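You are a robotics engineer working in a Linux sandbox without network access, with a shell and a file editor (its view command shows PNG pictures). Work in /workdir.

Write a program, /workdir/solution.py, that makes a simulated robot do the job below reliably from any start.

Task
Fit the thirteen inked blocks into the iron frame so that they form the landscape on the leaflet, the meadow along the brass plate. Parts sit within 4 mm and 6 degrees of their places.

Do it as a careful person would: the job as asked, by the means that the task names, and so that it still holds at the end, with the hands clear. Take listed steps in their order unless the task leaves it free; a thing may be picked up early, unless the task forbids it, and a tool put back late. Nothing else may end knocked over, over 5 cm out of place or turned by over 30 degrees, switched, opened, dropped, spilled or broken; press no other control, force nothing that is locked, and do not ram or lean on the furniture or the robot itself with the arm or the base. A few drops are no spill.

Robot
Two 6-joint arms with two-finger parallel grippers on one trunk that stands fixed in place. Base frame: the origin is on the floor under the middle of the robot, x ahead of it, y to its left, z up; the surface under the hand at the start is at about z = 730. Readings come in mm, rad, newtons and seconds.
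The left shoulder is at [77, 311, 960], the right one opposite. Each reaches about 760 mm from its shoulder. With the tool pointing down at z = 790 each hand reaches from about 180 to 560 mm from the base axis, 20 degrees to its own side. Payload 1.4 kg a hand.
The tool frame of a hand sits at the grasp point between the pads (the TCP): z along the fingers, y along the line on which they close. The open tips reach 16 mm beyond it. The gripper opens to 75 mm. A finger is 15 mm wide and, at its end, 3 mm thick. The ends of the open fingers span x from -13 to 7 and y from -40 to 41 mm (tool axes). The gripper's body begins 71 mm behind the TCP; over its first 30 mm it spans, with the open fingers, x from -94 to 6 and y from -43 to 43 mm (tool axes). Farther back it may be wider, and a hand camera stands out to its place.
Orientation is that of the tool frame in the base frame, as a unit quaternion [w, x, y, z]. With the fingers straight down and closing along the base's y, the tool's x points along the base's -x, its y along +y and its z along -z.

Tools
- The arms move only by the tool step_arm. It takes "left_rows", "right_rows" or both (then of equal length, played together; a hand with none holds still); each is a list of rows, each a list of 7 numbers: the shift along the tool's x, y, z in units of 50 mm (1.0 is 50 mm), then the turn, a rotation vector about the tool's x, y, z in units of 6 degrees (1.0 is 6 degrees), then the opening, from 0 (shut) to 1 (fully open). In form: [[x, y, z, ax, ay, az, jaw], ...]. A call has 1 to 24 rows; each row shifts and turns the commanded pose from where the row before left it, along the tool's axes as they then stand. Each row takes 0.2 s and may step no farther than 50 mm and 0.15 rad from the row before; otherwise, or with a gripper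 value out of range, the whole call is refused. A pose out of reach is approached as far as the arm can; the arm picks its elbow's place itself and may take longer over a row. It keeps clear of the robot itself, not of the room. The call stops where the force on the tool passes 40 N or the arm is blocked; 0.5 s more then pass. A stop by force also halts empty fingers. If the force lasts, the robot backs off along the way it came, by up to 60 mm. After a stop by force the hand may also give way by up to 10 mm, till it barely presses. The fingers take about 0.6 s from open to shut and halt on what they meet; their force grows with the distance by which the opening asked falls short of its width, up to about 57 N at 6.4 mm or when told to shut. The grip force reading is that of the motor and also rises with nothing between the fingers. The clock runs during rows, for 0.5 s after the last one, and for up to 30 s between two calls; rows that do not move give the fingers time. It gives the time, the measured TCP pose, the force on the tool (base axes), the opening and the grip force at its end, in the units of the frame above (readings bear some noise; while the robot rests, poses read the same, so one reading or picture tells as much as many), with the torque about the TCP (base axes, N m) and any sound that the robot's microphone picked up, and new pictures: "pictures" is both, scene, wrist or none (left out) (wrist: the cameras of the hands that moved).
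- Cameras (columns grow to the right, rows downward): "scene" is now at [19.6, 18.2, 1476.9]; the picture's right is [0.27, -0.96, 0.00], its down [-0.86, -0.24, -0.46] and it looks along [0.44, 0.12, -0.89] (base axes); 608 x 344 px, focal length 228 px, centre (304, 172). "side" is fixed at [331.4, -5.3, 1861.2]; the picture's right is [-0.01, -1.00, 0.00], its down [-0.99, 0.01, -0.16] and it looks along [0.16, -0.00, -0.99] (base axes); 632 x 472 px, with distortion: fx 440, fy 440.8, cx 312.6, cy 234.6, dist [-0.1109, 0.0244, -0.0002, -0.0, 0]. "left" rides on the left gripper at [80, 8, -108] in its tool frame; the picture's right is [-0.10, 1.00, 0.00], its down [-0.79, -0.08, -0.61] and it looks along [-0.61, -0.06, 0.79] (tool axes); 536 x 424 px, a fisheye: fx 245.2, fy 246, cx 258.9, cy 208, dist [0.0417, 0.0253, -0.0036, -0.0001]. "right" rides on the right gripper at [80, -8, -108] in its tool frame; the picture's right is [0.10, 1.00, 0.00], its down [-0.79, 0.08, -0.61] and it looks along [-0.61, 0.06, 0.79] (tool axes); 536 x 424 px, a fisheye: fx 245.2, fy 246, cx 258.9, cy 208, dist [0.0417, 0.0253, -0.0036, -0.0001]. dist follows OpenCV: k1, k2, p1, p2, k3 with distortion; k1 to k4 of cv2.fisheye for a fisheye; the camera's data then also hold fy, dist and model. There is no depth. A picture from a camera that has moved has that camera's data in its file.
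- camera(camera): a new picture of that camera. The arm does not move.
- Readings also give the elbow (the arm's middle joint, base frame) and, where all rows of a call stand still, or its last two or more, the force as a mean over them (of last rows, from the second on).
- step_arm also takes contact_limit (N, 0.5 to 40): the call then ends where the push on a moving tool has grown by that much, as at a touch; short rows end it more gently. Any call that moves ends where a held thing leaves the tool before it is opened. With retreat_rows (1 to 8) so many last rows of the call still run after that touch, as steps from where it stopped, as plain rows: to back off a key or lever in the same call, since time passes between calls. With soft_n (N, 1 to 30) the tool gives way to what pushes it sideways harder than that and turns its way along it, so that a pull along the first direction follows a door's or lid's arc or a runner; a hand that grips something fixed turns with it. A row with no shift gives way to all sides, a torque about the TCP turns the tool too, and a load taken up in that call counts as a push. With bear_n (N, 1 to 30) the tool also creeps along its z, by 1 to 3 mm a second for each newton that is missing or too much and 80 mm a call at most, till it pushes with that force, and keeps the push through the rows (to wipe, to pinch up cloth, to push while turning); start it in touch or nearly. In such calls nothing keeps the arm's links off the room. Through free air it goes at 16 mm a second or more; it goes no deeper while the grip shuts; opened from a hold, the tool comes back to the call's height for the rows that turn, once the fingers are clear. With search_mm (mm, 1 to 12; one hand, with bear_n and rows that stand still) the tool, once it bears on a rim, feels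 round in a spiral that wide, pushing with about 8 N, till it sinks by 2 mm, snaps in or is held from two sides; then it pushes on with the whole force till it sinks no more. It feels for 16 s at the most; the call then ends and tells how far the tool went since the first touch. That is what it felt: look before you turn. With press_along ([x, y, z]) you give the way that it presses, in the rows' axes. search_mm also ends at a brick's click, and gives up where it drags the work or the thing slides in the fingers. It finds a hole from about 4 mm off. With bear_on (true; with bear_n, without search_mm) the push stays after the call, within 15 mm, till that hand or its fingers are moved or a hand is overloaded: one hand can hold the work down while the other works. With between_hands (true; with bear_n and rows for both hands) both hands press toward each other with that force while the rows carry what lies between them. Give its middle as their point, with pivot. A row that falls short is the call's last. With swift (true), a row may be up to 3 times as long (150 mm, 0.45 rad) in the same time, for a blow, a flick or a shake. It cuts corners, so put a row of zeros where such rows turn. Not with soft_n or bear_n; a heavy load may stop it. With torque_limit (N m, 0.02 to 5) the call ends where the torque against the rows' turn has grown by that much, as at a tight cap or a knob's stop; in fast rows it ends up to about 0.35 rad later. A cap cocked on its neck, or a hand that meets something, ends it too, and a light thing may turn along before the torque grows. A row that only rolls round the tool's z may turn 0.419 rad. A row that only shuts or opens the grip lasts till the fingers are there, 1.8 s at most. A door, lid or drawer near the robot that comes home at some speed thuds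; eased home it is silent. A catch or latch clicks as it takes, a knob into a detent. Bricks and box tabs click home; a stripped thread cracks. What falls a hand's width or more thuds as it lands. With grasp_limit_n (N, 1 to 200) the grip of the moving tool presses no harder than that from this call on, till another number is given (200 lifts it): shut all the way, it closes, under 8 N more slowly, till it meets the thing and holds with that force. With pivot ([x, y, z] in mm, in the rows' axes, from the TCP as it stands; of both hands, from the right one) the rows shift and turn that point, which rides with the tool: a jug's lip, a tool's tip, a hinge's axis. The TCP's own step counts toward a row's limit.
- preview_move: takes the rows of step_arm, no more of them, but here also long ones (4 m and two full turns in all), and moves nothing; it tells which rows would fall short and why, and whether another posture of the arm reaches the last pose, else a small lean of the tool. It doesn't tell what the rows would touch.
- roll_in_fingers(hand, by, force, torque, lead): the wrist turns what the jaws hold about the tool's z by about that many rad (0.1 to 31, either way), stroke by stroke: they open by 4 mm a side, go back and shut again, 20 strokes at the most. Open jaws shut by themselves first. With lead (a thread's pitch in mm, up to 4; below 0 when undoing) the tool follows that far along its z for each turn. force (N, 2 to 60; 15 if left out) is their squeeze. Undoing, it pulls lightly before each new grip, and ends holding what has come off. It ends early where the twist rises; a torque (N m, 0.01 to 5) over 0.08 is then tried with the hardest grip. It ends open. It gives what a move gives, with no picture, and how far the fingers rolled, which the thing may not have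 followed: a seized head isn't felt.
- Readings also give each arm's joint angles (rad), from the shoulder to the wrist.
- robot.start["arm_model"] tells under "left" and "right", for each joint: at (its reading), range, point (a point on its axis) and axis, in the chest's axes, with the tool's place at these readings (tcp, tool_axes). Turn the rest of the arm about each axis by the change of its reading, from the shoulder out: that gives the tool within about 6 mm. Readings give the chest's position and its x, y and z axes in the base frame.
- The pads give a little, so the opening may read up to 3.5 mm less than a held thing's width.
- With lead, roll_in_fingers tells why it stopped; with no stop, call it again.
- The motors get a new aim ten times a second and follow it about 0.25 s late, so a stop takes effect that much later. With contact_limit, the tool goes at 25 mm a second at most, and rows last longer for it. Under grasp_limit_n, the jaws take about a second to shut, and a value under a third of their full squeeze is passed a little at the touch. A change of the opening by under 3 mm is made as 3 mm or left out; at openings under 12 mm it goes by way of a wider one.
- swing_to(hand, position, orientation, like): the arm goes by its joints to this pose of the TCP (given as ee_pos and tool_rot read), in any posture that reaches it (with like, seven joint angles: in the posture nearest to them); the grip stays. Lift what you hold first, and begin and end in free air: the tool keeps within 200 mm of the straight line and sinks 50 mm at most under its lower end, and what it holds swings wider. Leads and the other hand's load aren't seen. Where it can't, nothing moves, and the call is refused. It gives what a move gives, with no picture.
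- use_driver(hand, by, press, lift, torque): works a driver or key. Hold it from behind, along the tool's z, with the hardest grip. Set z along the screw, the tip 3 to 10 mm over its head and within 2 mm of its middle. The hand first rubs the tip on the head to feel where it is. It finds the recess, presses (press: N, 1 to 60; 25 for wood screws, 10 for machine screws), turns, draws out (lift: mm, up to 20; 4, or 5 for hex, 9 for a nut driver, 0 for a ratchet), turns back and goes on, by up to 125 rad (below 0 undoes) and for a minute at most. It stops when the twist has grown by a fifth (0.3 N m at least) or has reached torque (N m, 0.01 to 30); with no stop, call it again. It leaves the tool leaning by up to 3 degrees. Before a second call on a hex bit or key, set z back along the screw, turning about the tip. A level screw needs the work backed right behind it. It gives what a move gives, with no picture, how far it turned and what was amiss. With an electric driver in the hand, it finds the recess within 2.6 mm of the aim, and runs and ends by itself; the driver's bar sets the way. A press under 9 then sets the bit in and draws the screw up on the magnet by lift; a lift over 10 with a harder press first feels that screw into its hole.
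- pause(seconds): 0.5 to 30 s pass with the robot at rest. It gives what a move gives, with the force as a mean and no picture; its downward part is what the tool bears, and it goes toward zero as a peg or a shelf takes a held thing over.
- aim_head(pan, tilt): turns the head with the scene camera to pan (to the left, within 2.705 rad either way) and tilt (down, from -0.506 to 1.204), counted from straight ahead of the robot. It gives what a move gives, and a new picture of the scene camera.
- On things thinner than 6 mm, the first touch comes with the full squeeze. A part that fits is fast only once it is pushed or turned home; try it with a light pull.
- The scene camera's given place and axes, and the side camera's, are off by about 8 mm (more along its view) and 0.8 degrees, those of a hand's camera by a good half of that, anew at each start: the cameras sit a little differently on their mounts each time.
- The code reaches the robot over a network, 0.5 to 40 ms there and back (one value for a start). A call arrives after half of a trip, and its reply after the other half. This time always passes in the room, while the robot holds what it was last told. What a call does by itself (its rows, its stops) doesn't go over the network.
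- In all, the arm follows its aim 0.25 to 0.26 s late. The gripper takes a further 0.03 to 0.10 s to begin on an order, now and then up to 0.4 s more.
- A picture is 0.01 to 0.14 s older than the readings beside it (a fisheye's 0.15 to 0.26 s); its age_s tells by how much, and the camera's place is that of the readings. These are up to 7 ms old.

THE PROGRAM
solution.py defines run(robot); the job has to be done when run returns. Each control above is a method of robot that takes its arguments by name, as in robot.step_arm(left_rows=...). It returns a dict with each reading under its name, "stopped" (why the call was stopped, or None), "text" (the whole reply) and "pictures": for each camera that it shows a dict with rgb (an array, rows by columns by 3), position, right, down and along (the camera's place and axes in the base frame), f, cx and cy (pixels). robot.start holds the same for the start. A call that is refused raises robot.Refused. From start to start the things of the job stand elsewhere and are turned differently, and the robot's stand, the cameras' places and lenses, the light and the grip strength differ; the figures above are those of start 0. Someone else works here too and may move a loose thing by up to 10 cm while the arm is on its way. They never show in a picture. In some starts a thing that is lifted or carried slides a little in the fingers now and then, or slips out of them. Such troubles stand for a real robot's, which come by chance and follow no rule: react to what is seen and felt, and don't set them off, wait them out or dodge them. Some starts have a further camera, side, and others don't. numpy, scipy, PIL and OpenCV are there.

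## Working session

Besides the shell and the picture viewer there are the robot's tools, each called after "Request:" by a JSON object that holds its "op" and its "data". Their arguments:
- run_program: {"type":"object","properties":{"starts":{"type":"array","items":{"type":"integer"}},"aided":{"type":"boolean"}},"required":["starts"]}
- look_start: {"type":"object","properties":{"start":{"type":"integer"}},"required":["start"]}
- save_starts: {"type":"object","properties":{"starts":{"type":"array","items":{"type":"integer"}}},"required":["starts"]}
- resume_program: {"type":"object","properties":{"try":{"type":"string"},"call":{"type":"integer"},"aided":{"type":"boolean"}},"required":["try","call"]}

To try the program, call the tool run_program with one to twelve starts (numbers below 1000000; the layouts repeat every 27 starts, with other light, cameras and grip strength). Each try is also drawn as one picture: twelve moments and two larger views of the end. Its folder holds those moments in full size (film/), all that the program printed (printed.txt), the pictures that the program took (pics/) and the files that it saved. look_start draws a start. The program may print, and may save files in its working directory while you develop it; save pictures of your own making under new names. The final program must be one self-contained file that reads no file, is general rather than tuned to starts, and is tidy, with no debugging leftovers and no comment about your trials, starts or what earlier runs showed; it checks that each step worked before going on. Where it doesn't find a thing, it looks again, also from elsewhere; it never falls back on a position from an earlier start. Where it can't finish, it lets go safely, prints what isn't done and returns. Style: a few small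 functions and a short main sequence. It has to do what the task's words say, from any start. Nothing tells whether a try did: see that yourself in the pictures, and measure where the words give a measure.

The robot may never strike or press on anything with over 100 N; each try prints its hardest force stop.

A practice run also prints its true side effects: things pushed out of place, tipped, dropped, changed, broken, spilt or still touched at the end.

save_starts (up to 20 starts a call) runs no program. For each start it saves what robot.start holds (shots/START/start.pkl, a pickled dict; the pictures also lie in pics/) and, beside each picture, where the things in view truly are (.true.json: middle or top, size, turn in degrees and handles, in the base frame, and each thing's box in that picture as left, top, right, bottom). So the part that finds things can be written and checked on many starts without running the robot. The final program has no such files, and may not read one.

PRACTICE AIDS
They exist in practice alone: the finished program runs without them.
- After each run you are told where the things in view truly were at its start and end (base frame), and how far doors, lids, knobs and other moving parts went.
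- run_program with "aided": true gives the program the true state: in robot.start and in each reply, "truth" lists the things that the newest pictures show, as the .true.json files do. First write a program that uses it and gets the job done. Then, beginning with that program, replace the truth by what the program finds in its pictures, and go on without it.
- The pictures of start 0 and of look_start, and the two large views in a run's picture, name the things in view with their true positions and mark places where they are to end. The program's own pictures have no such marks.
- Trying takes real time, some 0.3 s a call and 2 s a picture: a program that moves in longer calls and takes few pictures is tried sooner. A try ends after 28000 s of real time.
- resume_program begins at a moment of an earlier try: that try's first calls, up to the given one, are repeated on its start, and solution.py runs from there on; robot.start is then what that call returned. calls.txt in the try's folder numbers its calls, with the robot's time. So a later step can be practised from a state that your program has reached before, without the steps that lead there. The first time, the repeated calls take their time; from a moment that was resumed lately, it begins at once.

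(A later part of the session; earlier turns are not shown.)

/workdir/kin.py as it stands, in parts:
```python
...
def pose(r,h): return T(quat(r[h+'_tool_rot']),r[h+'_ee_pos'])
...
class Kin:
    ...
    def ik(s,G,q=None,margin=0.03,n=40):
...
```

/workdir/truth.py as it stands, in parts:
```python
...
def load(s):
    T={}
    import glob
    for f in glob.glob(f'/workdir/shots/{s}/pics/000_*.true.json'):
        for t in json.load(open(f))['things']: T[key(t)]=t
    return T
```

```bash
cd /workdir && cat > a3.py <<'EOF'
import pickle
from kin import *
np.set_printoptions(linewidth=200,suppress=True,precision=1)
st,LOG=pickle.load(open('runs/005_start0/log.pkl','rb'))
K={h:Kin(st,h) for h in('left','right')}
import sys
tags=sys.argv[1].split(','); h0=sys.argv[2]
q0=None
for e in LOG:
    if e['tag']=='pre': q0=e['q']
    if e['h']!=h0 or not any(e['tag'].startswith(t) for t in tags): continue
    h=e['h'];r=e['r']; M=pose(r,h); qm=K[h].ik(M,e['q'],0)[0]; qj=np.array(r[h+'_joint angles'])[K[h].k]
    print(e['tag'][:8].ljust(8),'cmd',1e3*(e['q']-q0),'lag',1e3*(e['q']-qm),'lagj',1e3*(e['q']-qj),'F',np.array(r[h+'_ft_force']), 'z %.1f %.1f'%(e['cmd'][2,3],M[2,3]))
EOF
python3 a3.py stair,pause,single,swing,after left
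```

```text
stair    cmd [0. 0. 0. 0. 0. 0.] lag [  3.5  12.5 -15.3   5.7  -4.2 -11.6] lagj [  3.1  12.6 -15.1   4.9  -2.4 -12.2] F [-5.   3.8  0.4] z 850.0 851.7
stair    cmd [4. 4. 4. 4. 4. 4.] lag [  6.9  15.6 -12.6   9.6   1.8  -2.6] lagj [  7.1  14.6 -11.1   8.9   1.6  -2.2] F [-4.1  3.2  0.1] z 847.6 851.0
stair    cmd [8. 8. 8. 8. 8. 8.] lag [ 6.  16.  -6.2 11.2  3.4 -0.6] lagj [ 6.1 15.6 -5.1 10.9  3.6 -0.2] F [0.7 0.3 1.4] z 845.2 850.1
stair    cmd [12. 12. 12. 12. 12. 12.] lag [ 6.4 16.7 -0.5  6.7  9.   4.5] lagj [ 6.1 17.6 -1.1  7.9  7.6  3.8] F [0.1 1.1 2.6] z 842.8 849.3
stair    cmd [16. 16. 16. 16. 16. 16.] lag [ 6.2 15.9 -0.4  1.9  8.   3.7] lagj [ 5.1 14.6 -1.1  1.9  6.6  3.8] F [-1.1  1.3  1.5] z 840.5 846.7
stair    cmd [20. 20. 20. 20. 20. 20.] lag [ 5.4 14.2  6.4  2.9  7.8  5.8] lagj [ 4.1 16.6  2.9  5.9  6.6  6.8] F [ 5.  -1.6  1.9] z 838.3 845.2
stair    cmd [24. 24. 24. 24. 24. 24.] lag [ 4.3 13.2 -2.4  1.1  9.   8. ] lagj [ 3.1 12.6 -2.1 -1.1  9.6  8.8] F [-1.8  1.8 -1.4] z 836.0 840.6
stair    cmd [28. 28. 28. 28. 28. 28.] lag [ 4.2  8.6  5.3 -1.8 10.7  4.3] lagj [ 3.1  7.6  5.9 -2.1  9.6  3.8] F [ 6.  -3.1  0.2] z 833.8 838.2
stair    cmd [32. 32. 32. 32. 32. 32.] lag [ 4.5  8.   2.9 -4.6  6.4  7.5] lagj [ 4.1  7.6  2.9 -5.1  6.6  5.8] F [ 1.3 -0.9  0.1] z 831.7 835.5
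stair    cmd [36. 36. 36. 36. 36. 36.] lag [ 3.9 11.1 -3.1  4.4  6.3  9.7] lagj [ 4.1 10.6 -2.1  3.9  7.6  8.8] F [-3.8  3.3  0.2] z 829.6 833.0
stair    cmd [40. 40. 40. 40. 40. 40.] lag [ 4.8 11.9  0.2  0.5  8.4  3.5] lagj [ 5.1 10.6 -0.1  0.9  9.6  3.8] F [-0.3  0.8  0.7] z 827.5 832.0
stair    cmd [44. 44. 44. 44. 44. 44.] lag [ 5.8 13.4  4.2  1.1 10.5  4.6] lagj [ 5.1 12.6  3.9  1.9  9.6  5.8] F [0.1 1.1 0.2] z 825.5 831.2
stair    cmd [48. 48. 48. 48. 48. 48.] lag [ 5.5 14.   2.2  2.6 10.5  8.8] lagj [ 6.1 13.6  2.9  3.9 10.6  9.8] F [-5.1  4.3  0.7] z 823.5 828.9
stair    cmd [44. 44. 44. 44. 44. 44.] lag [ 4.7 10.4 -1.4 -0.3  6.4  6.2] lagj [ 5.1 11.6 -3.1 -0.1  6.6  7.8] F [-0.9  0.2 -0.6] z 825.5 829.1
stair    cmd [40. 40. 40. 40. 40. 40.] lag [ 1.3  7.9 -5.2 -2.1  4.5  2.8] lagj [ 1.1  7.6 -5.1 -4.1  4.6  3.8] F [-5.2  4.3 -0.2] z 827.5 829.6
stair    cmd [36. 36. 36. 36. 36. 36.] lag [-2.8  3.2 -7.3 -1.2 -1.5 -1.4] lagj [-2.9  3.6 -7.1 -1.1 -1.4 -2.2] F [-1.9  1.6 -0.3] z 829.6 829.5
stair    cmd [32. 32. 32. 32. 32. 32.] lag [-3.9 -0.8 -9.5 -1.1 -3.6 -3.6] lagj [ -4.9  -0.4 -11.1  -0.1  -3.4  -4.2] F [-3.   1.9 -0.5] z 831.7 829.6
stair    cmd [28. 28. 28. 28. 28. 28.] lag [-5.5 -3.1 -5.8 -2.5 -3.5 -6.9] lagj [-5.9 -3.4 -6.1 -2.1 -2.4 -8.2] F [ 1.  -2.  -1.4] z 833.8 831.6
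stair    cmd [24. 24. 24. 24. 24. 24.] lag [ -7.   -7.6   0.3  -8.1  -7.5 -11.3] lagj [ -7.9  -7.4  -2.1  -6.1  -6.4 -12.2] F [-4.3  1.8 -2.2] z 836.0 833.5
stair    cmd [20. 20. 20. 20. 20. 20.] lag [ -7.3 -11.   -1.1   0.5  -7.3  -7.3] lagj [ -7.9 -11.4  -2.1   1.9  -7.4  -6.2] F [ 4.8 -2.9  1.1] z 838.3 833.7
stair    cmd [16. 16. 16. 16. 16. 16.] lag [ -8.2 -13.6  -4.2  -4.   -7.2  -9.9] lagj [ -8.9 -13.4  -4.1  -3.1  -7.4 -10.2] F [-0.4 -0.4 -2.2] z 840.5 834.4
stair    cmd [12. 12. 12. 12. 12. 12.] lag [ -8.  -17.6  -1.3   1.   -8.9 -12.7] lagj [ -7.9 -17.4  -3.1   2.9  -8.4 -14.2] F [ 3.6 -5.2 -0.8] z 842.8 835.5
stair    cmd [8. 8. 8. 8. 8. 8.] lag [ -7.2 -18.2   1.9  -1.9  -8.5  -6.5] lagj [ -7.9 -19.4   2.9  -3.1  -8.4  -7.2] F [ 8.7 -5.1 -0.6] z 845.2 838.3
stair    cmd [4. 4. 4. 4. 4. 4.] lag [ -4.4 -21.2  -1.7  -5.8  -2.2  -8.4] lagj [ -4.9 -21.4  -1.1  -7.1  -2.4  -8.2] F [ 7.6 -5.7 -1.3] z 847.6 838.6
stair    cmd [0. 0. 0. 0. 0. 0.] lag [ -5.3 -15.9  -2.3  -0.6  -5.5 -10.9] lagj [ -5.9 -17.4  -1.1  -2.1  -6.4 -10.2] F [ 4.3 -3.  -0.6] z 850.0 842.9
stair    cmd [-4. -4. -4. -4. -4. -4.] lag [ -5.9 -18.6  -2.4  -0.4  -4.6  -6.4] lagj [ -5.9 -17.4  -4.1   0.9  -4.4  -7.2] F [ 1.6 -1.3 -0.6] z 852.5 844.2
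stair    cmd [-8. -8. -8. -8. -8. -8.] lag [ -7.4 -19.2  -6.   -4.2  -8.3  -9.7] lagj [ -6.9 -19.4  -6.1  -5.1  -8.4  -9.2] F [ 0.3 -0.4 -2.3] z 855.0 845.7
stair    cmd [-12. -12. -12. -12. -12. -12.] lag [ -6.1 -22.1  -2.9  -8.8  -7.7 -11.5] lagj [ -6.9 -20.4  -5.1  -7.1  -7.4 -12.2] F [-1.2 -0.4 -2.1] z 857.5 847.7
stair    cmd [-16. -16. -16. -16. -16. -16.] lag [ -5.  -20.9  -2.6  -6.9  -4.4 -10. ] lagj [ -5.9 -20.4  -5.1  -6.1  -2.4  -9.2] F [-2.2  1.1 -2.8] z 860.1 850.7
stair    cmd [-20. -20. -20. -20. -20. -20.] lag [ -5.2 -15.9  -7.7   1.1  -7.1 -12.6] lagj [ -6.9 -16.4  -6.1  -1.1  -8.4 -13.2] F [ 2.4 -1.7 -3.1] z 862.7 854.1
stair    cmd [-24. -24. -24. -24. -24. -24.] lag [ -5.1 -16.1 -10.3  -2.9  -5.9  -5.8] lagj [ -4.9 -16.4 -10.1  -3.1  -5.4  -6.2] F [ 0.5 -1.  -2.1] z 865.4 856.0
stair    cmd [-28. -28. -28. -28. -28. -28.] lag [ -6.3 -13.9 -11.9  -1.6  -8.8  -9.1] lagj [ -7.9 -13.4 -12.1  -2.1  -9.4 -10.2] F [-0.2 -1.4 -1.9] z 868.1 859.2
stair    cmd [-32. -32. -32. -32. -32. -32.] lag [ -4.6 -15.4 -10.2  -6.6  -5.6  -9.8] lagj [ -4.9 -15.4 -11.1  -6.1  -6.4 -11.2] F [-4.5  2.2 -3. ] z 870.8 861.6
stair    cmd [-36. -36. -36. -36. -36. -36.] lag [ -6.5 -14.9  -5.6  -1.6  -9.7 -11.5] lagj [ -6.9 -14.4  -6.1  -0.1 -10.4 -11.2] F [-3.3  0.4 -1.7] z 873.6 865.7
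stair    cmd [-40. -40. -40. -40. -40. -40.] lag [ -5.2 -14.8 -12.2   1.8  -5.7  -5.5] lagj [ -5.9 -15.4 -10.1  -0.1  -6.4  -8.2] F [ 2.5 -0.8 -2.3] z 876.4 866.8
stair    cmd [-44. -44. -44. -44. -44. -44.] lag [ -5.3 -16.9  -8.2  -4.5  -4.8 -10.8] lagj [ -5.9 -15.4 -10.1  -2.1  -4.4 -10.2] F [-6.   2.5 -2.3] z 879.3 869.6
stair    cmd [-48. -48. -48. -48. -48. -48.] lag [ -6.1 -15.1  -9.9   1.   -8.2  -6.9] lagj [ -6.9 -16.4  -9.1   0.9  -7.4  -7.2] F [ 0.6 -0.6 -2.5] z 882.2 872.9
stair    cmd [-44. -44. -44. -44. -44. -44.] lag [ -3.2 -10.2  -8.1   4.4  -4.7  -3.9] lagj [ -3.9 -12.4  -5.1   2.9  -4.4  -3.2] F [ 2.8 -1.5  0.2] z 879.3 872.7
stair    cmd [-40. -40. -40. -40. -40. -40.] lag [-0.1 -7.6 -1.7 -0.6  0.6 -0.6] lagj [ 0.1 -8.4 -3.1 -0.1  0.6  0.8] F [-1.5  1.4 -2.2] z 876.4 872.6
stair    cmd [-36. -36. -36. -36. -36. -36.] lag [ 2.5 -2.7 -3.3  6.   4.3  3.8] lagj [ 2.1 -4.4 -1.1  3.9  4.6  4.8] F [ 5.9 -3.8  0. ] z 873.6 871.6
stair    cmd [-32. -32. -32. -32. -32. -32.] lag [ 4.1 -1.5 -0.3  6.2  5.2  6.1] lagj [ 4.1 -0.4 -4.1  7.9  5.6  6.8] F [ 9.2 -5.3  1.1] z 870.8 870.1
stair    cmd [-28. -28. -28. -28. -28. -28.] lag [ 5.7  3.4 -1.9 -2.8  7.1  4.6] lagj [ 5.1  3.6 -3.1 -2.1  5.6  5.8] F [ 3.5 -0.9 -1. ] z 868.1 869.0
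stair    cmd [-24. -24. -24. -24. -24. -24.] lag [ 8.   6.5 -1.5  3.9 10.8  9.9] lagj [ 7.1  6.6 -1.1  3.9  9.6  9.8] F [-3.   1.9  0.4] z 865.4 867.7
stair    cmd [-20. -20. -20. -20. -20. -20.] lag [ 7.8 10.3  1.8  5.  13.9 11.7] lagj [ 7.1 10.6  0.9  5.9 13.6 11.8] F [ 4.6 -3.1  0.8] z 862.7 867.4
stair    cmd [-16. -16. -16. -16. -16. -16.] lag [ 6.5 14.6 -8.   7.2 11.8  7.5] lagj [ 4.1 12.6 -5.1  6.9 10.6  6.8] F [-4.   3.7  0.1] z 860.1 864.2
stair    cmd [-12. -12. -12. -12. -12. -12.] lag [ 5.3 16.  -3.3  3.8  8.7  9.8] lagj [ 5.1 14.6 -1.1  1.9  9.6  8.8] F [-3.7  3.7  1.3] z 857.5 863.4
stair    cmd [-8. -8. -8. -8. -8. -8.] lag [ 4.  15.8 -1.7  5.1  7.3  3.6] lagj [ 4.1 16.6 -4.1  7.9  6.6  4.8] F [-3.4  2.1  1.1] z 855.0 861.1
stair    cmd [-4. -4. -4. -4. -4. -4.] lag [ 5.3 19.8 -0.6  6.3  8.7  5.2] lagj [ 4.1 19.6 -0.1  5.9  9.6  6.8] F [0.4 0.3 2.1] z 852.5 860.5
stair    cmd [0. 0. 0. 0. 0. 0.] lag [ 4.3 15.5  2.9  5.6  5.7  9.3] lagj [ 3.1 14.6  3.9  4.9  6.6  8.8] F [-1.3  2.2  0.9] z 850.0 857.0
pause    cmd [0. 0. 0. 0. 0. 0.] lag [ 3.9 15.9  1.7  6.4  5.7  8.9] lagj [ 3.1 14.6  3.9  4.9  6.6  8.8] F [-0.8  2.   1.5] z 850.0 856.9
single0  cmd [40.  0.  0.  0.  0.  0.] lag [ 3.2 12.1  2.4  4.7  7.4  5.6] lagj [ 3.1 12.6 -1.1  8.9  6.6  5.8] F [ 0.8 -0.2  2.2] z 850.0 855.4
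single0  cmd [40.  0.  0.  0.  0.  0.] lag [ 2.7 12.6  1.5  5.1  7.3  5.2] lagj [ 1.1 12.6 -1.1  6.9  7.6  5.8] F [ 1.4 -0.5  1.1] z 850.0 855.4
single0  cmd [-40.   0.   0.   0.   0.   0.] lag [-5.7 11.3 -5.3  1.2  5.8  4.3] lagj [-5.9  9.6 -3.1 -0.1  4.6  5.8] F [-11.5   6.3  -0.5] z 850.0 853.4
single0  cmd [-40.   0.   0.   0.   0.   0.] lag [-4.3 11.  -4.   0.1  5.9  5.7] lagj [-5.9 10.6 -3.1 -0.1  4.6  5.8] F [-6.6  3.1 -0.2] z 850.0 853.6
single0  cmd [0. 0. 0. 0. 0. 0.] lag [ 4.1 10.  -0.5 -1.2  4.5  1.3] lagj [ 3.1  9.6 -0.1 -2.1  4.6 -0.2] F [-1.2  1.8 -0.1] z 850.0 854.0
single1  cmd [ 0. 40.  0.  0.  0.  0.] lag [ 3.9 12.5  2.2 -4.6  6.7  2.2] lagj [ 3.1 14.6 -1.1 -2.1  6.6  1.8] F [-5.6  3.5  0.4] z 833.3 839.0
single1  cmd [ 0. 40.  0.  0.  0.  0.] lag [ 3.9 12.1  1.3 -3.4  6.7  2.2] lagj [ 3.1 12.6 -1.1 -0.1  6.6  1.8] F [-3.5  3.3  1.2] z 833.3 838.6
single1  cmd [  0. -40.   0.   0.   0.   0.] lag [  5.7 -21.   -1.8  -1.    5.    1. ] lagj [  5.1 -20.4  -3.1  -0.1   4.6   1.8] F [ 8.4 -5.8 -0.6] z 866.8 857.5
single1  cmd [  0. -40.   0.   0.   0.   0.] lag [  5.2 -21.3  -1.1  -1.4   5.    2.1] lagj [  5.1 -20.4  -1.1  -0.1   4.6   1.8] F [ 4.7 -2.7 -1.3] z 866.8 857.5
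single1  cmd [0. 0. 0. 0. 0. 0.] lag [ 3.6 15.4 -2.1  1.   2.8  0.8] lagj [ 3.1 16.6 -5.1  4.9  2.6  1.8] F [-6.3  4.9  0. ] z 850.0 855.9
single2  cmd [ 0.  0. 40.  0.  0.  0.] lag [ 2.8 10.9  7.9 -0.5  3.1  0.9] lagj [ 1.1 10.6  6.9 -0.1  2.6 -0.2] F [ 4.7 -2.1  1.4] z 841.1 847.2
single2  cmd [ 0.  0. 40.  0.  0.  0.] lag [ 2.9 11.8  5.1  1.3  3.1  1.1] lagj [ 3.1  9.6  6.9 -0.1  2.6  1.8] F [1.  0.4 0.9] z 841.1 846.9
single2  cmd [  0.   0. -40.   0.   0.   0.] lag [  5.3  12.8 -16.8   4.3   2.2   2.8] lagj [  5.1  12.6 -15.1   2.9   0.6   1.8] F [-10.3   5.6  -1.1] z 859.4 860.8
single2  cmd [  0.   0. -40.   0.   0.   0.] lag [  4.1  12.5 -15.4   5.2   2.2   1.6] lagj [  3.1  12.6 -13.1   4.9   2.6   1.8] F [-4.7  3.8 -0.4] z 859.4 861.0
single2  cmd [0. 0. 0. 0. 0. 0.] lag [3.8 9.3 1.7 1.3 2.7 1. ] lagj [ 3.1  9.6 -0.1  2.9  2.6  1.8] F [ 3.9 -0.9  1.6] z 850.0 854.2
single3  cmd [ 0.  0.  0. 40.  0.  0.] lag [ 3.8 10.8 -2.9  4.4  2.8  2.1] lagj [ 3.1  9.6 -1.1  2.9  2.6  1.8] F [-2.9  1.6 -0.1] z 850.9 854.5
single3  cmd [ 0.  0.  0. 40.  0.  0.] lag [ 3.9 10.4 -2.3  4.1  2.8  2.2] lagj [ 3.1  9.6 -1.1  2.9  2.6  1.8] F [-2.6  2.   0.8] z 850.9 854.5
single3  cmd [  0.   0.   0. -40.   0.   0.] lag [ 3.  10.3 -4.1  0.3  0.3  0.5] lagj [ 3.1  9.6 -1.1 -2.1  0.6 -0.2] F [-1.9  1.   0.3] z 849.5 852.9
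single3  cmd [  0.   0.   0. -40.   0.   0.] lag [ 2.8 10.2 -3.5 -0.2  0.2  0.3] lagj [ 3.1  9.6 -1.1 -2.1  0.6 -0.2] F [ 1.4 -0.5  1.2] z 849.5 853.0
single3  cmd [0. 0. 0. 0. 0. 0.] lag [ 4.2  9.3 -2.4  3.4  0.6  1.5] lagj [ 5.1  9.6 -1.1  2.9  2.6  1.8] F [-4.6  2.9 -0.4] z 850.0 853.3
single4  cmd [ 0.  0.  0.  0. 40.  0.] lag [ 2.7  9.4 -4.4 -3.   6.1  1.5] lagj [ 3.1  9.6 -5.1 -2.1  5.6  1.8] F [ 3.7 -1.9  0. ] z 850.8 853.7
single4  cmd [ 0.  0.  0.  0. 40.  0.] lag [ 2.3  7.6 -2.3 -1.3  6.2  1.1] lagj [ 3.1  9.6 -5.1  1.9  5.6  1.8] F [ 1.  -0.4  0.5] z 850.8 853.4
single4  cmd [  0.   0.   0.   0. -40.   0.] lag [ 3.7  7.2 -2.5  0.1 -3.6  1. ] lagj [ 3.1  9.6 -6.1  2.9 -4.4 -0.2] F [ 0.2 -0.3  0.4] z 849.4 851.9
single4  cmd [  0.   0.   0.   0. -40.   0.] lag [ 3.5  7.9 -4.1  1.  -3.6  0.8] lagj [ 3.1  9.6 -6.1  2.9 -4.4 -0.2] F [-2.3  1.1 -1.2] z 849.4 851.8
single4  cmd [0. 0. 0. 0. 0. 0.] lag [ 2.6 11.3 -9.2  2.   6.2 -0.2] lagj [ 1.1  9.6 -5.1 -0.1  6.6 -0.2] F [-8.   4.7 -0.6] z 850.0 852.5
single5  cmd [ 0.  0.  0.  0.  0. 40.] lag [ 1.8  8.4 -3.1 -2.   2.8  4.8] lagj [ 1.1  9.6 -5.1 -0.1  4.6  5.8] F [-3.   2.3 -0.1] z 850.0 852.8
single5  cmd [ 0.  0.  0.  0.  0. 40.] lag [ 1.7  8.2 -2.7 -2.2  2.8  4.6] lagj [ 1.1  9.6 -5.1 -0.1  4.6  5.8] F [-3.1  2.1  0. ] z 850.0 852.8
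single5  cmd [  0.   0.   0.   0.   0. -40.] lag [  2.    9.4  -4.5  -1.2   1.3 -11.7] lagj [  1.1   9.6  -3.1  -2.1   2.6 -12.2] F [-2.3  1.5  0. ] z 850.0 852.9
single5  cmd [  0.   0.   0.   0.   0. -40.] lag [  1.9   9.7  -5.5  -0.6   1.3 -11.8] lagj [  1.1   9.6  -3.1  -2.1   2.6 -12.2] F [-2.5  1.1 -0.3] z 850.0 852.8
single5  cmd [0. 0. 0. 0. 0. 0.] lag [ 2.4  8.8 -2.7  0.2  2.5  5.3] lagj [ 1.1  9.6 -3.1 -0.1  2.6  5.8] F [-0.5  0.6  1.1] z 850.0 853.0
swing    cmd [0. 0. 0. 0. 0. 0.] lag [  7.1   7.1   8.3  -2.4  -5.6 -11.6] lagj [  6.1   5.6   8.9  -2.1  -4.4 -10.2] F [0.4 1.1 1.2] z 850.0 855.0
afterswi cmd [40. 40. 40. 40. 40. 40.] lag [ 6.  11.9  9.   1.7  8.5  6.2] lagj [ 6.1 10.6 10.9 -0.1  9.6  6.8] F [0.3 0.3 1.1] z 827.5 833.7
afterswi cmd [0. 0. 0. 0. 0. 0.] lag [ -5.2 -23.1  -6.3 -11.4  -8.1  -7.6] lagj [ -5.9 -22.4  -8.1 -11.1  -6.4  -6.2] F [ 1.1 -1.  -2.2] z 850.0 839.4
afterswi cmd [-40. -40. -40. -40. -40. -40.] lag [ -5.4 -19.2 -12.8  -5.1  -6.8  -7.9] lagj [ -5.9 -18.4 -15.1  -4.1  -6.4  -8.2] F [-0.1 -0.8 -1.9] z 876.4 864.7
afterswi cmd [0. 0. 0. 0. 0. 0.] lag [ 4.7 15.7  9.   1.1  9.9  9.5] lagj [ 3.1 14.6  8.9 -0.1  9.6  8.8] F [0.  1.5 1.5] z 850.0 858.5
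```

```bash
cd /workdir && python3 a3.py touch,limit,stay,up,dn left; python3 a3.py stair right | cut -c1-200 | awk 'NR%1==0' | head -50
```

```text
touch0   cmd [   0.    94.7  101.8 -196.6   -0.     0. ] lag [ 2.2 13.7  5.8 -4.1  7.2  6.1] lagj [ 0.3 13.   5.  -4.3  4.8  4.8] F [-0.4  1.1  2.2] z 800.0 805.9
touch0   cmd [   0.   102.4  106.6 -209.    -0.     0. ] lag [ 1.7 12.9  5.4 -6.7  6.9  5.7] lagj [ 0.3 13.6  4.8 -4.8  4.8  4.8] F [0.9 0.9 2.3] z 796.0 801.6
touch0   cmd [   0.   110.2  111.1 -221.4   -0.     0. ] lag [ 3.2 13.5  4.8 -6.8  6.9  7.2] lagj [ 2.3 14.5  3.3 -4.2  4.8  5.8] F [-2.1  0.7  2.5] z 792.0 797.7
touch0   cmd [   0.   118.2  115.4 -233.7   -0.     0. ] lag [ 3.  15.4  3.6 -5.5  7.1  6.9] lagj [ 2.3 14.5  4.6 -6.4  4.8  5.8] F [0.5 0.5 0.4] z 788.0 794.1
touch0   cmd [   0.   126.4  119.5 -245.9   -0.     0. ] lag [ 2.8 15.6  0.5 -2.6  7.   6.8] lagj [ 2.3 15.6  1.6 -2.6  4.8  5.8] F [0.3 0.  2.2] z 784.0 789.5
touch0   cmd [   0.   134.7  123.3 -258.    -0.     0. ] lag [ 1.  10.   5.3 -7.4  2.6  5. ] lagj [ 0.3  9.9  5.4 -7.7  3.8  4.8] F [-5.8  1.3  2.8] z 780.0 784.6
touch0   cmd [   0.   143.1  126.8 -270.    -0.     0. ] lag [ 1.9 10.6  7.9 -6.8  4.9  5.9] lagj [ 0.3 11.3  5.  -4.7  3.8  4.8] F [0.1 1.4 2.6] z 776.0 781.2
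touch0   cmd [   0.   151.7  130.1 -281.9   -0.     0. ] lag [  2.1   9.9  11.  -11.3   4.8   6.1] lagj [ 2.3 10.9  8.3 -9.6  3.8  4.8] F [-4.6 -0.3  3. ] z 772.0 777.7
touch0   cmd [   0.   160.5  133.2 -293.7   -0.     0. ] lag [ 2.3 11.4  8.  -7.6  2.9  6.3] lagj [ 2.3 10.7  6.4 -5.4  3.8  4.8] F [-1.1 -0.2  2.4] z 768.0 773.5
touch0   cmd [   0.   169.3  136.  -305.4   -0.     0. ] lag [ 2.5 12.3  5.3 -6.   4.9  6.5] lagj [ 2.3 10.6  6.2 -6.2  3.8  4.8] F [-0.5 -0.5  2.8] z 764.0 769.3
touch0   cmd [   0.   178.4  138.6 -317.    -0.     0. ] lag [ 1.3 12.1  4.5 -6.9  4.7  5.3] lagj [ 0.3 13.6  3.8 -5.8  3.8  4.8] F [-4.1  0.8  3.1] z 760.0 765.1
touch0   cmd [   0.   187.5  141.  -328.5   -0.     0. ] lag [ 1.7 10.6  7.  -9.9  4.6  5.7] lagj [ 0.3  9.7  6.1 -8.3  3.8  4.8] F [-1.8  0.1  2.6] z 756.0 761.1
touch0   cmd [   0.   196.8  143.1 -339.9   -0.     0. ] lag [  1.7   8.9   8.8 -10.    4.6   5.7] lagj [ 2.3  9.   8.2 -7.7  3.8  4.8] F [-0.2  0.4  2.3] z 752.0 756.8
touch0   cmd [   0.   206.3  144.9 -351.2   -0.     0. ] lag [  3.4  12.    8.6 -11.    4.8   5.3] lagj [  2.3  13.5   8.1 -10.    3.8   5.8] F [-3.6 -0.1  2.8] z 748.0 753.9
touch0   cmd [   0.   215.8  146.6 -362.4   -0.     0. ] lag [  2.1  19.    8.2 -15.4   2.9   6.1] lagj [  2.3  17.    9.7 -16.2   3.8   4.8] F [-1.3 -0.5  4.6] z 744.0 752.4
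touch0   cmd [   0.   225.5  148.  -373.5   -0.     0. ] lag [  3.   27.9   9.6 -25.7   2.9   5. ] lagj [  2.3  26.7  11.1 -25.3   3.8   5.8] F [-3.2  0.1  5.2] z 740.0 752.1
touch0   cmd [   0.   235.3  149.1 -384.5   -0.     0. ] lag [  2.4  34.8  13.9 -36.9   2.9   4.4] lagj [  2.3  35.6  12.3 -35.3   1.8   4.8] F [-0.8  0.6  7.5] z 736.0 751.6
touch0   cmd [  -0.   245.4  149.7 -395.     0.    -0. ] lag [  1.   43.8  13.8 -45.5  -1.1   3. ] lagj [  0.3  43.6  12.8 -43.8  -0.2   2.8] F [-1.6 -0.7  8.9] z 732.0 751.1
touch0   cmd [  -0.   255.4  150.3 -405.7    0.    -0. ] lag [ -0.4  52.   14.8 -56.3  -5.2   1.7] lagj [  0.3  53.6  13.5 -54.5  -3.2   0.8] F [-4.2 -1.4 10.8] z 728.0 750.5
touch0   cmd [  -0.   265.6  150.7 -416.3    0.    -0. ] lag [  0.1  61.2  15.1 -65.8  -5.2   2.2] lagj [  0.3  59.8  16.8 -68.1  -5.2   0.8] F [-5.4 -0.5 12.6] z 724.0 750.1
touch0   cmd [  -0.   275.9  150.8 -426.8    0.    -0. ] lag [ -0.1  70.6  15.  -75.1  -5.2   1.9] lagj [ -1.7  69.2  17.  -77.5  -5.2   0.8] F [-4.4 -1.4 16.2] z 720.0 749.7
touch0   cmd [  -0.   286.4  150.8 -437.1    0.    -0. ] lag [  2.2  76.9  20.1 -90.5  -5.5   2.2] lagj [  2.3  77.6  16.9 -87.9  -5.2   0.8] F [-6.4 -2.  17.5] z 716.0 749.3
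touch45  cmd [   0.   137.5   64.5 -202.     0.     0. ] lag [  3.8  12.6  15.4 -18.5  -2.8   5. ] lagj [  4.4  12.5  16.6 -19.9  -0.3   7. ] F [0.8 0.1 2.4] z 800.0 808.5
touch45  cmd [   0.   148.    66.9 -214.8    0.     0. ] lag [  4.    9.8  15.9 -16.3  -2.7   5.1] lagj [  4.4   8.9  17.  -16.7  -0.3   7. ] F [0.8 0.7 2.9] z 796.0 803.6
touch45  cmd [   0.   158.6   69.  -227.6    0.     0. ] lag [  4.   11.2  15.2 -16.9  -2.7   5.1] lagj [  4.4  10.5  17.1 -17.4  -0.3   7. ] F [0.4 0.5 2.4] z 792.0 799.9
touch45  cmd [   0.   169.3   70.9 -240.2    0.     0. ] lag [  5.   11.3  13.8 -18.3   0.6   6.9] lagj [  4.4  11.2  14.  -16.1  -0.3   7. ] F [-3.6  0.3  3.5] z 788.0 795.3
touch45  cmd [   0.   180.2   72.6 -252.8    0.     0. ] lag [  4.   13.8  12.7 -19.7  -0.1   6.2] lagj [  4.4  13.1  11.7 -17.6  -0.3   7. ] F [ 0.7 -0.5  2.3] z 784.0 791.9
touch45  cmd [   0.   191.2   74.  -265.2    0.     0. ] lag [  4.5  12.6   9.7 -12.9   0.3   6.5] lagj [  2.4  13.1  10.1 -15.   -0.3   7. ] F [-0.4 -0.3  1.5] z 780.0 787.3
touch45  cmd [   0.   202.3   75.2 -277.5    0.     0. ] lag [  6.6  11.5  11.4 -13.5   1.8   8. ] lagj [  4.4  10.2  11.3 -13.4   1.7   7. ] F [-1.1  0.2  4.4] z 776.0 783.2
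touch45  cmd [   0.   213.6   76.2 -289.7    0.     0. ] lag [  5.5  12.5  12.4 -18.1   2.9   6.5] lagj [  4.4  11.5  12.3 -16.6  -0.3   7. ] F [0.1 1.2 1.6] z 772.0 779.3
touch45  cmd [  -0.   225.    76.6 -301.6   -0.     0. ] lag [  3.8  15.    8.  -13.6  -0.2   6. ] lagj [  2.4  13.9   7.7 -12.4  -0.3   5. ] F [-2.5  0.5  4.1] z 768.0 775.8
touch45  cmd [  -0.   236.5   77.  -313.5   -0.     0. ] lag [  3.3  14.8   7.7 -15.7  -0.6   5.7] lagj [  2.4  13.4   8.1 -16.3  -0.3   5. ] F [0.1 0.4 2.7] z 764.0 771.3
touch45  cmd [  -0.   248.1   77.2 -325.3   -0.     0. ] lag [  3.8  15.5   7.2 -13.3  -0.2   6. ] lagj [  2.4  14.    6.3 -14.2  -0.3   5. ] F [1.8 0.5 2.2] z 760.0 767.8
touch45  cmd [  -0.   259.8   77.2 -337.    -0.     0. ] lag [  2.8  18.2   5.  -11.9  -0.9   5.4] lagj [  2.4  17.8   6.3 -12.9  -0.3   3. ] F [-1.4  2.3  3. ] z 756.0 764.6
touch45  cmd [  -0.   271.7   76.9 -348.6   -0.     0. ] lag [  3.6  25.3   6.1 -13.    1.6   5.1] lagj [  2.4  23.6   6.  -12.4   1.7   3. ] F [-2.4  0.6  3.9] z 752.0 764.2
touch45  cmd [  -0.   283.7   76.4 -360.    -0.     0. ] lag [ 3.5 31.4  5.4 -7.6  3.3  4.2] lagj [ 2.4 30.6  5.5 -7.9  3.7  3. ] F [-4.1  0.9  5.8] z 748.0 763.7
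touch45  cmd [  -0.   295.7   75.6 -371.3   -0.     0. ] lag [ 3.2 37.3  6.1 -3.5  4.2  1.4] lagj [ 2.4 37.7  4.7 -2.2  4.7  3. ] F [-4.1  0.8  5.9] z 744.0 763.4
touch45  cmd [  -0.   307.9   74.6 -382.5   -0.     0. ] lag [ 3.8 43.4  3.9  5.2  9.1  1.9] lagj [ 2.4 42.8  3.7  5.7  6.7  2. ] F [-4.6  0.4  7.5] z 740.0 763.0
touch45  cmd [  -0.   320.2   73.3 -393.5   -0.     0. ] lag [ 3.4 51.   1.  12.  10.7  0.8] lagj [ 2.4 50.1  2.4 10.7 10.7  2. ] F [-6.4  0.2  7.9] z 736.0 762.9
touch45  cmd [  -0.   332.6   71.8 -404.4   -0.     0. ] lag [ 2.4 54.9  3.3 21.1  7.3 -0.9] lagj [ 2.4 53.5  3.9 22.8  8.7 -0. ] F [-6.3  0.9  8.3] z 732.0 762.9
touch45  cmd [  -0.   345.    70.1 -415.1   -0.     0. ] lag [ 3.1 45.2 11.7 61.8 10.5  0.2] lagj [ 2.4 45.  11.2 62.1  8.7 -0. ] F [-3.2  1.3  6.7] z 728.0 763.1
touch45  cmd [  -0.   357.6   68.1 -425.7   -0.     0. ] lag [ 2.9 49.1 11.8 72.  10.4 -0. ] lagj [ 2.4 48.5 13.2 72.5  8.7 -0. ] F [-4.3  1.5  7.2] z 724.0 762.8
touch45  cmd [  -0.   370.2   65.9 -436.1   -0.     0. ] lag [ 3.3 50.1 19.4 78.6 10.7  0.1] lagj [ 2.4 49.2 19.  80.1  8.7 -0. ] F [-0.8  0.4  6.9] z 720.0 762.8
touch45  cmd [  -0.   383.    63.4 -446.4   -0.     0. ] lag [ 1.9 53.9 20.4 87.3  6.9 -1.6] lagj [ 2.4 52.9 22.5 84.8  8.7 -2. ] F [-0.6  0.8  8.6] z 716.0 762.5
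limit    cmd [  -0.   181.2   49.  -230.2    0.    -0. ] lag [ -2.8  76.8  21.6 -82.6   3.1  -8.9] lagj [ -2.7  77.2  21.  -80.5   1.8  -9.2] F [ 0.3 -0.2 -0.1] z 720.0 753.2
stay     cmd [  -0.   181.2   49.  -230.2    0.    -0. ] lag [ -3.5  78.2  19.3 -79.7   3.2  -9.6] lagj [ -4.7  77.2  21.  -80.5   1.8  -9.2] F [ 0.4  1.1 -0.4] z 720.0 753.2
stay     cmd [  -0.   181.2   49.  -230.2    0.    -0. ] lag [ -3.5  78.2  19.3 -79.7   3.2  -9.6] lagj [ -4.7  77.2  21.  -80.5   1.8  -9.2] F [ 1.5 -0.7 -0.5] z 720.0 753.2
up       cmd [  -0.   181.2   49.  -230.2    0.    -0. ] lag [  -1.9  164.7   53.8 -216.7    2.1   -7.9] lagj [  -2.7  165.2   54.  -216.5    1.8   -9.2] F [-0.4 -0.4 -2.5] z 720.0 794.6
dn       cmd [  -0.   181.2   49.  -230.2    0.    -0. ] lag [  -2.1  148.3   49.7 -156.1    2.9   -8.2] lagj [  -2.7  147.2   49.  -155.5    1.8   -8.2] F [-0.5  0.   2. ] z 720.0 785.8
stair    cmd [0. 0. 0. 0. 0. 0.] lag [ -1.9   5.    6.4 -11.1   9.7   2.5] lagj [-1.6  7.2  3.2 -8.8 10.   3.2] F [-3.6 -3.   0.2] z 850.0 853.6
stair    cmd [4. 4. 4. 4. 4. 4.] lag [ 0.7  7.1  9.  -6.  13.9  2.8] lagj [ 0.4  7.2  9.2 -6.8 14.   3.2] F [-0.8 -0.4  0.3] z 846.8 852.3
stair    cmd [8. 8. 8. 8. 8. 8.] lag [ 1.9 10.3 10.4 -0.4  8.3  5.4] lagj [ 3.4  9.2 10.2 -0.8  9.   4.2] F [1.3 0.  2. ] z 843.5 851.4
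stair    cmd [12. 12. 12. 12. 12. 12.] lag [ 2.3  7.2 12.5 -5.8  7.3  0.3] lagj [ 3.4  6.2 12.2 -3.8 10.   3.2] F [-4.6 -3.8  0.7] z 840.4 847.0
stair    cmd [16. 16. 16. 16. 16. 16.] lag [ 3.4 10.4 14.6 -3.6 11.9  6.8] lagj [ 4.4 12.2 12.2  0.2 12.   7.2] F [1.2 0.2 1.9] z 837.2 846.0
stair    cmd [20. 20. 20. 20. 20. 20.] lag [ 3.8 11.1  7.3 -0.6 11.9  3.9] lagj [ 4.4 11.2  8.2 -1.8 13.   4.2] F [1.7 0.  2. ] z 834.1 841.2
stair    cmd [24. 24. 24. 24. 24. 24.] lag [ 2.6 12.7  0.5  4.3  9.8  2. ] lagj [ 1.4 11.2  1.2  4.2 10.   1.2] F [3.  1.3 2.1] z 831.1 837.1
stair    cmd [28. 28. 28. 28. 28. 28.] lag [ 3.  15.5 -3.3  5.3 11.6  5.2] lagj [ 3.4 15.2 -3.8  5.2 12.   5.2] F [5.  1.5 1.6] z 828.0 834.3
stair    cmd [32. 32. 32. 32. 32. 32.] lag [ 1.9 16.   0.1  3.7  9.6  1.6] lagj [ 2.4 16.2  0.2  3.2 11.   2.2] F [-3.1 -1.9  1.1] z 825.0 832.4
stair    cmd [36. 36. 36. 36. 36. 36.] lag [ 3.7 13.8 -4.6 -2.3 10.9  2.2] lagj [ 5.4 15.2 -5.8 -0.8 11.   2.2] F [-8.7 -7.3  0.4] z 822.1 826.9
stair    cmd [40. 40. 40. 40. 40. 40.] lag [ 3.7 14.9  0.9 -0.9  9.6  6.5] lagj [ 3.4 17.2 -1.8  1.2 10.   6.2] F [2.4 0.8 0.9] z 819.1 826.0
stair    cmd [44. 44. 44. 44. 44. 44.] lag [ 5.3 19.  -0.4  6.2 14.4  9.7] lagj [ 6.4 17.2  2.2  5.2 16.  10.2] F [ 0.7 -0.6  1. ] z 816.3 824.7
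stair    cmd [48. 48. 48. 48. 48. 48.] lag [ 6.9 13.2 -2.7 -1.8 12.6  8. ] lagj [ 6.4 13.2 -2.8 -1.8 11.   5.2] F [2.2 2.5 0.5] z 813.4 818.4
stair    cmd [44. 44. 44. 44. 44. 44.] lag [ 2.8 10.1 -8.9 -0.1  7.5  2.6] lagj [ 2.4  9.2 -6.8 -1.8  7.   3.2] F [-4.3 -2.8 -1.5] z 816.3 818.4
stair    cmd [40. 40. 40. 40. 40. 40.] lag [ 1.2  4.8 -1.  -5.2  2.4  0.5] lagj [ 2.4  5.2 -1.8 -3.8  3.  -0.8] F [-7.  -6.2 -0.2] z 819.1 820.9
stair    cmd [36. 36. 36. 36. 36. 36.] lag [-1.8 -0.2 -0.6 -2.3  1.3 -1.4] lagj [-1.6  1.2 -3.8  0.2  1.  -0.8] F [-5.3 -5.8 -0.3] z 822.1 821.7
stair    cmd [32. 32. 32. 32. 32. 32.] lag [-3.8 -2.5 -7.5  1.1 -1.3 -2.7] lagj [-2.6 -2.8 -7.8  0.2 -2.  -3.8] F [-4.2 -3.8 -1. ] z 825.0 821.9
stair    cmd [28. 28. 28. 28. 28. 28.] lag [-6.  -4.9 -9.8 -0.2 -4.2 -6.2] lagj [-6.6 -5.8 -8.8 -1.8 -6.  -7.8] F [0.  1.3 0. ] z 828.0 823.1
stair    cmd [24. 24. 24. 24. 24. 24.] lag [ -2.7  -9.1 -10.   -4.4  -3.8  -9.1] lagj [-1.6 -9.8 -8.8 -5.8 -4.  -9.8] F [-2.6 -1.2 -2.1] z 831.1 824.0
stair    cmd [20. 20. 20. 20. 20. 20.] lag [ -5.9 -13.1  -8.8  -3.6  -5.6  -5.1] lagj [ -5.6 -13.8  -9.8  -2.8  -5.   -4.8] F [-3.2 -2.4 -1.3] z 834.1 825.5
stair    cmd [16. 16. 16. 16. 16. 16.] lag [ -7.3 -16.2  -3.4  -7.6  -9.   -9.3] lagj [ -6.6 -15.8  -2.8  -6.8  -7.   -8.8] F [-2.5 -0.8 -1.7] z 837.2 828.5
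stair    cmd [12. 12. 12. 12. 12. 12.] lag [ -5.9 -18.6  -2.3  -8.4  -7.2  -5.3] lagj [ -5.6 -17.8  -3.8  -5.8  -8.   -5.8] F [ 7.6  5.2 -1.6] z 840.4 830.7
stair    cmd [8. 8. 8. 8. 8. 8.] lag [ -4.9 -15.7  -5.5  -1.1  -6.1  -8.6] lagj [ -3.6 -14.8  -7.8   0.2  -5.   -7.8] F [ 3.4  3.1 -0.9] z 843.5 834.5
stair    cmd [4. 4. 4. 4. 4. 4.] lag [ -4.2 -17.8 -11.6  -2.1  -6.4  -4. ] lagj [ -4.6 -18.8  -9.8  -3.8  -5.   -4.8] F [-0.7  0.  -2.3] z 846.8 834.9
stair    cmd [0. 0. 0. 0. 0. 0.] lag [ -6.4 -17.1  -0.6  -5.4  -6.2  -4.2] lagj [ -6.6 -17.8  -1.8  -5.8  -6.   -3.8] F [ 8.5  7.3 -2. ] z 850.0 841.4
stair    cmd [-4. -4. -4. -4. -4. -4.] lag [ -3.7 -19.5  -1.2  -9.6  -6.8  -7.6] lagj [ -3.6 -17.8  -3.8  -6.8  -6.   -5.8] F [ 4.1  4.3 -2.5] z 853.3 843.1
stair    cmd [-8. -8. -8. -8. -8. -8.] lag [ -5.3 -21.5  -2.4  -7.5  -6.1  -4.5] lagj [ -5.6 -20.8  -5.8  -4.8  -7.   -4.8] F [-1.6 -1.2 -1.7] z 856.6 845.1
stair    cmd [-12. -12. -12. -12. -12. -12.] lag [ -5.1 -19.8  -2.2  -9.5  -3.9  -4. ] lagj [ -4.6 -18.8  -2.8  -8.8  -5.   -3.8] F [ 4.8  5.3 -1.6] z 859.9 849.1
stair    cmd [-16. -16. -16. -16. -16. -16.] lag [ -6.8 -24.1   3.8 -15.6 -10.7 -10.3] lagj [ -6.6 -21.8  -1.8 -11.8  -9.   -7.8] F [ 0.   0.1 -1.5] z 863.3 851.9
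stair    cmd [-20. -20. -20. -20. -20. -20.] lag [ -6.  -16.5  -4.4  -7.1  -7.7  -6.4] lagj [ -5.6 -16.8  -3.8  -8.8  -6.   -6.8] F [ 7.7  6.8 -0.9] z 866.7 856.9
stair    cmd [-24. -24. -24. -24. -24. -24.] lag [ -4.7 -16.8  -7.2  -3.2  -7.   -2.4] lagj [ -4.6 -15.8  -7.8  -1.8  -9.   -3.8] F [-2.6 -1.6 -1.1] z 870.2 859.5
stair    cmd [-28. -28. -28. -28. -28. -28.] lag [ -5.8 -17.9  -3.   -3.2 -10.4  -5.9] lagj [ -4.6 -15.8  -4.8  -2.8 -11.   -7.8] F [-0.1  1.7 -1.8] z 873.7 863.7
stair    cmd [-32. -32. -32. -32. -32. -32.] lag [ -3.9 -20.7  -3.4  -9.2  -5.6  -3.6] lagj [ -3.6 -19.8  -7.8  -6.8  -6.   -4.8] F [-1.1  1.  -1.7] z 877.2 865.2
stair    cmd [-36. -36. -36. -36. -36. -36.] lag [ -4.2 -20.7   1.5 -10.8  -5.2  -3.1] lagj [ -4.6 -18.8  -2.8  -6.8  -5.   -3.8] F [ 4.6  5.  -1.5] z 880.8 870.1
stair    cmd [-40. -40. -40. -40. -40. -40.] lag [ -6.3 -18.2  -5.9  -5.9  -9.5  -7.8] lagj [ -4.6 -17.8  -4.8  -7.8  -9.   -7.8] F [-5.6 -3.8 -3.6] z 884.3 872.9
stair    cmd [-44. -44. -44. -44. -44. -44.] lag [ -5.8 -18.2  -4.   -6.4  -6.9  -5.3] lagj [ -5.6 -17.8  -3.8  -5.8  -6.   -5.8] F [-0.4 -0.3 -2.1] z 888.0 877.0
stair    cmd [-48. -48. -48. -48. -48. -48.] lag [ -6.3 -19.1  -3.2 -10.5 -10.5 -11.2] lagj [ -5.6 -16.8  -5.8  -6.8 -10.   -9.8] F [ 1.7  1.5 -3.4] z 891.6 880.1
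stair    cmd [-44. -44. -44. -44. -44. -44.] lag [ -3.5 -14.9  -0.9  -3.2  -7.1  -4. ] lagj [ -3.6 -14.8  -1.8  -0.8  -8.   -4.8] F [ 5.1  3.2 -0.5] z 888.0 879.9
stair    cmd [-40. -40. -40. -40. -40. -40.] lag [ -1.1 -10.2  -3.8   3.9  -4.6  -1.5] lagj [ -1.6 -10.8  -3.8   3.2  -4.   -1.8] F [ 6.   5.2 -0.1] z 884.3 878.3
stair    cmd [-36. -36. -36. -36. -36. -36.] lag [-0.  -8.   2.5 -0.5 -1.6  0.9] lagj [ 1.4 -6.8  0.2  2.2 -0.   2.2] F [ 4.1  1.3 -0.1] z 880.8 877.5
stair    cmd [-32. -32. -32. -32. -32. -32.] lag [ 3.3 -3.5 -6.9  7.3  3.9  7. ] lagj [ 3.4 -2.8 -7.8  6.2  4.   6.2] F [4.6 2.6 0.7] z 877.2 873.7
stair    cmd [-28. -28. -28. -28. -28. -28.] lag [ 4.3  0.5 -3.5  7.2  7.9  3.4] lagj [ 3.4  0.2 -3.8  6.2  7.   1.2] F [-1.1 -1.8  0. ] z 873.7 873.2
stair    cmd [-24. -24. -24. -24. -24. -24.] lag [ 5.4  3.1  2.4  7.2 13.4  7.9] lagj [ 4.4  4.2 -0.8  8.2 11.   7.2] F [3.3 1.8 2.3] z 870.2 872.8
stair    cmd [-20. -20. -20. -20. -20. -20.] lag [ 4.8  7.6 -1.1  4.7 14.9  2.2] lagj [ 4.4  8.2 -2.8  5.2 15.   2.2] F [1.8 0.8 0.8] z 866.7 870.3
stair    cmd [-16. -16. -16. -16. -16. -16.] lag [ 3.8 12.1 -1.   3.8  9.8  2.3] lagj [ 3.4 12.2  0.2  2.2 10.   2.2] F [6.6 4.5 1.2] z 863.3 869.1
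stair    cmd [-12. -12. -12. -12. -12. -12.] lag [ 2.1 16.1 -3.7  3.1  7.8  6.7] lagj [ 2.4 14.2 -1.8  1.2  7.   6.2] F [-3.6 -3.  -0.3] z 859.9 866.8
stair    cmd [-8. -8. -8. -8. -8. -8.] lag [ 4.6 16.8  1.3  6.9 11.5  4.8] lagj [ 4.4 18.2  1.2  5.2 11.   4.2] F [4.4 3.4 2.2] z 856.6 865.5
stair    cmd [-4. -4. -4. -4. -4. -4.] lag [ 5.4 16.   2.9  7.5 14.5  8.6] lagj [ 5.4 15.2  5.2  6.2 13.   8.2] F [ 1.1 -0.5  1.9] z 853.3 862.2
stair    cmd [0. 0. 0. 0. 0. 0.] lag [ 3.2 16.   4.6  5.8 10.6  4.5] lagj [ 3.4 15.2  3.2  6.2 12.   5.2] F [0.8 0.9 1. ] z 850.0 859.3
```

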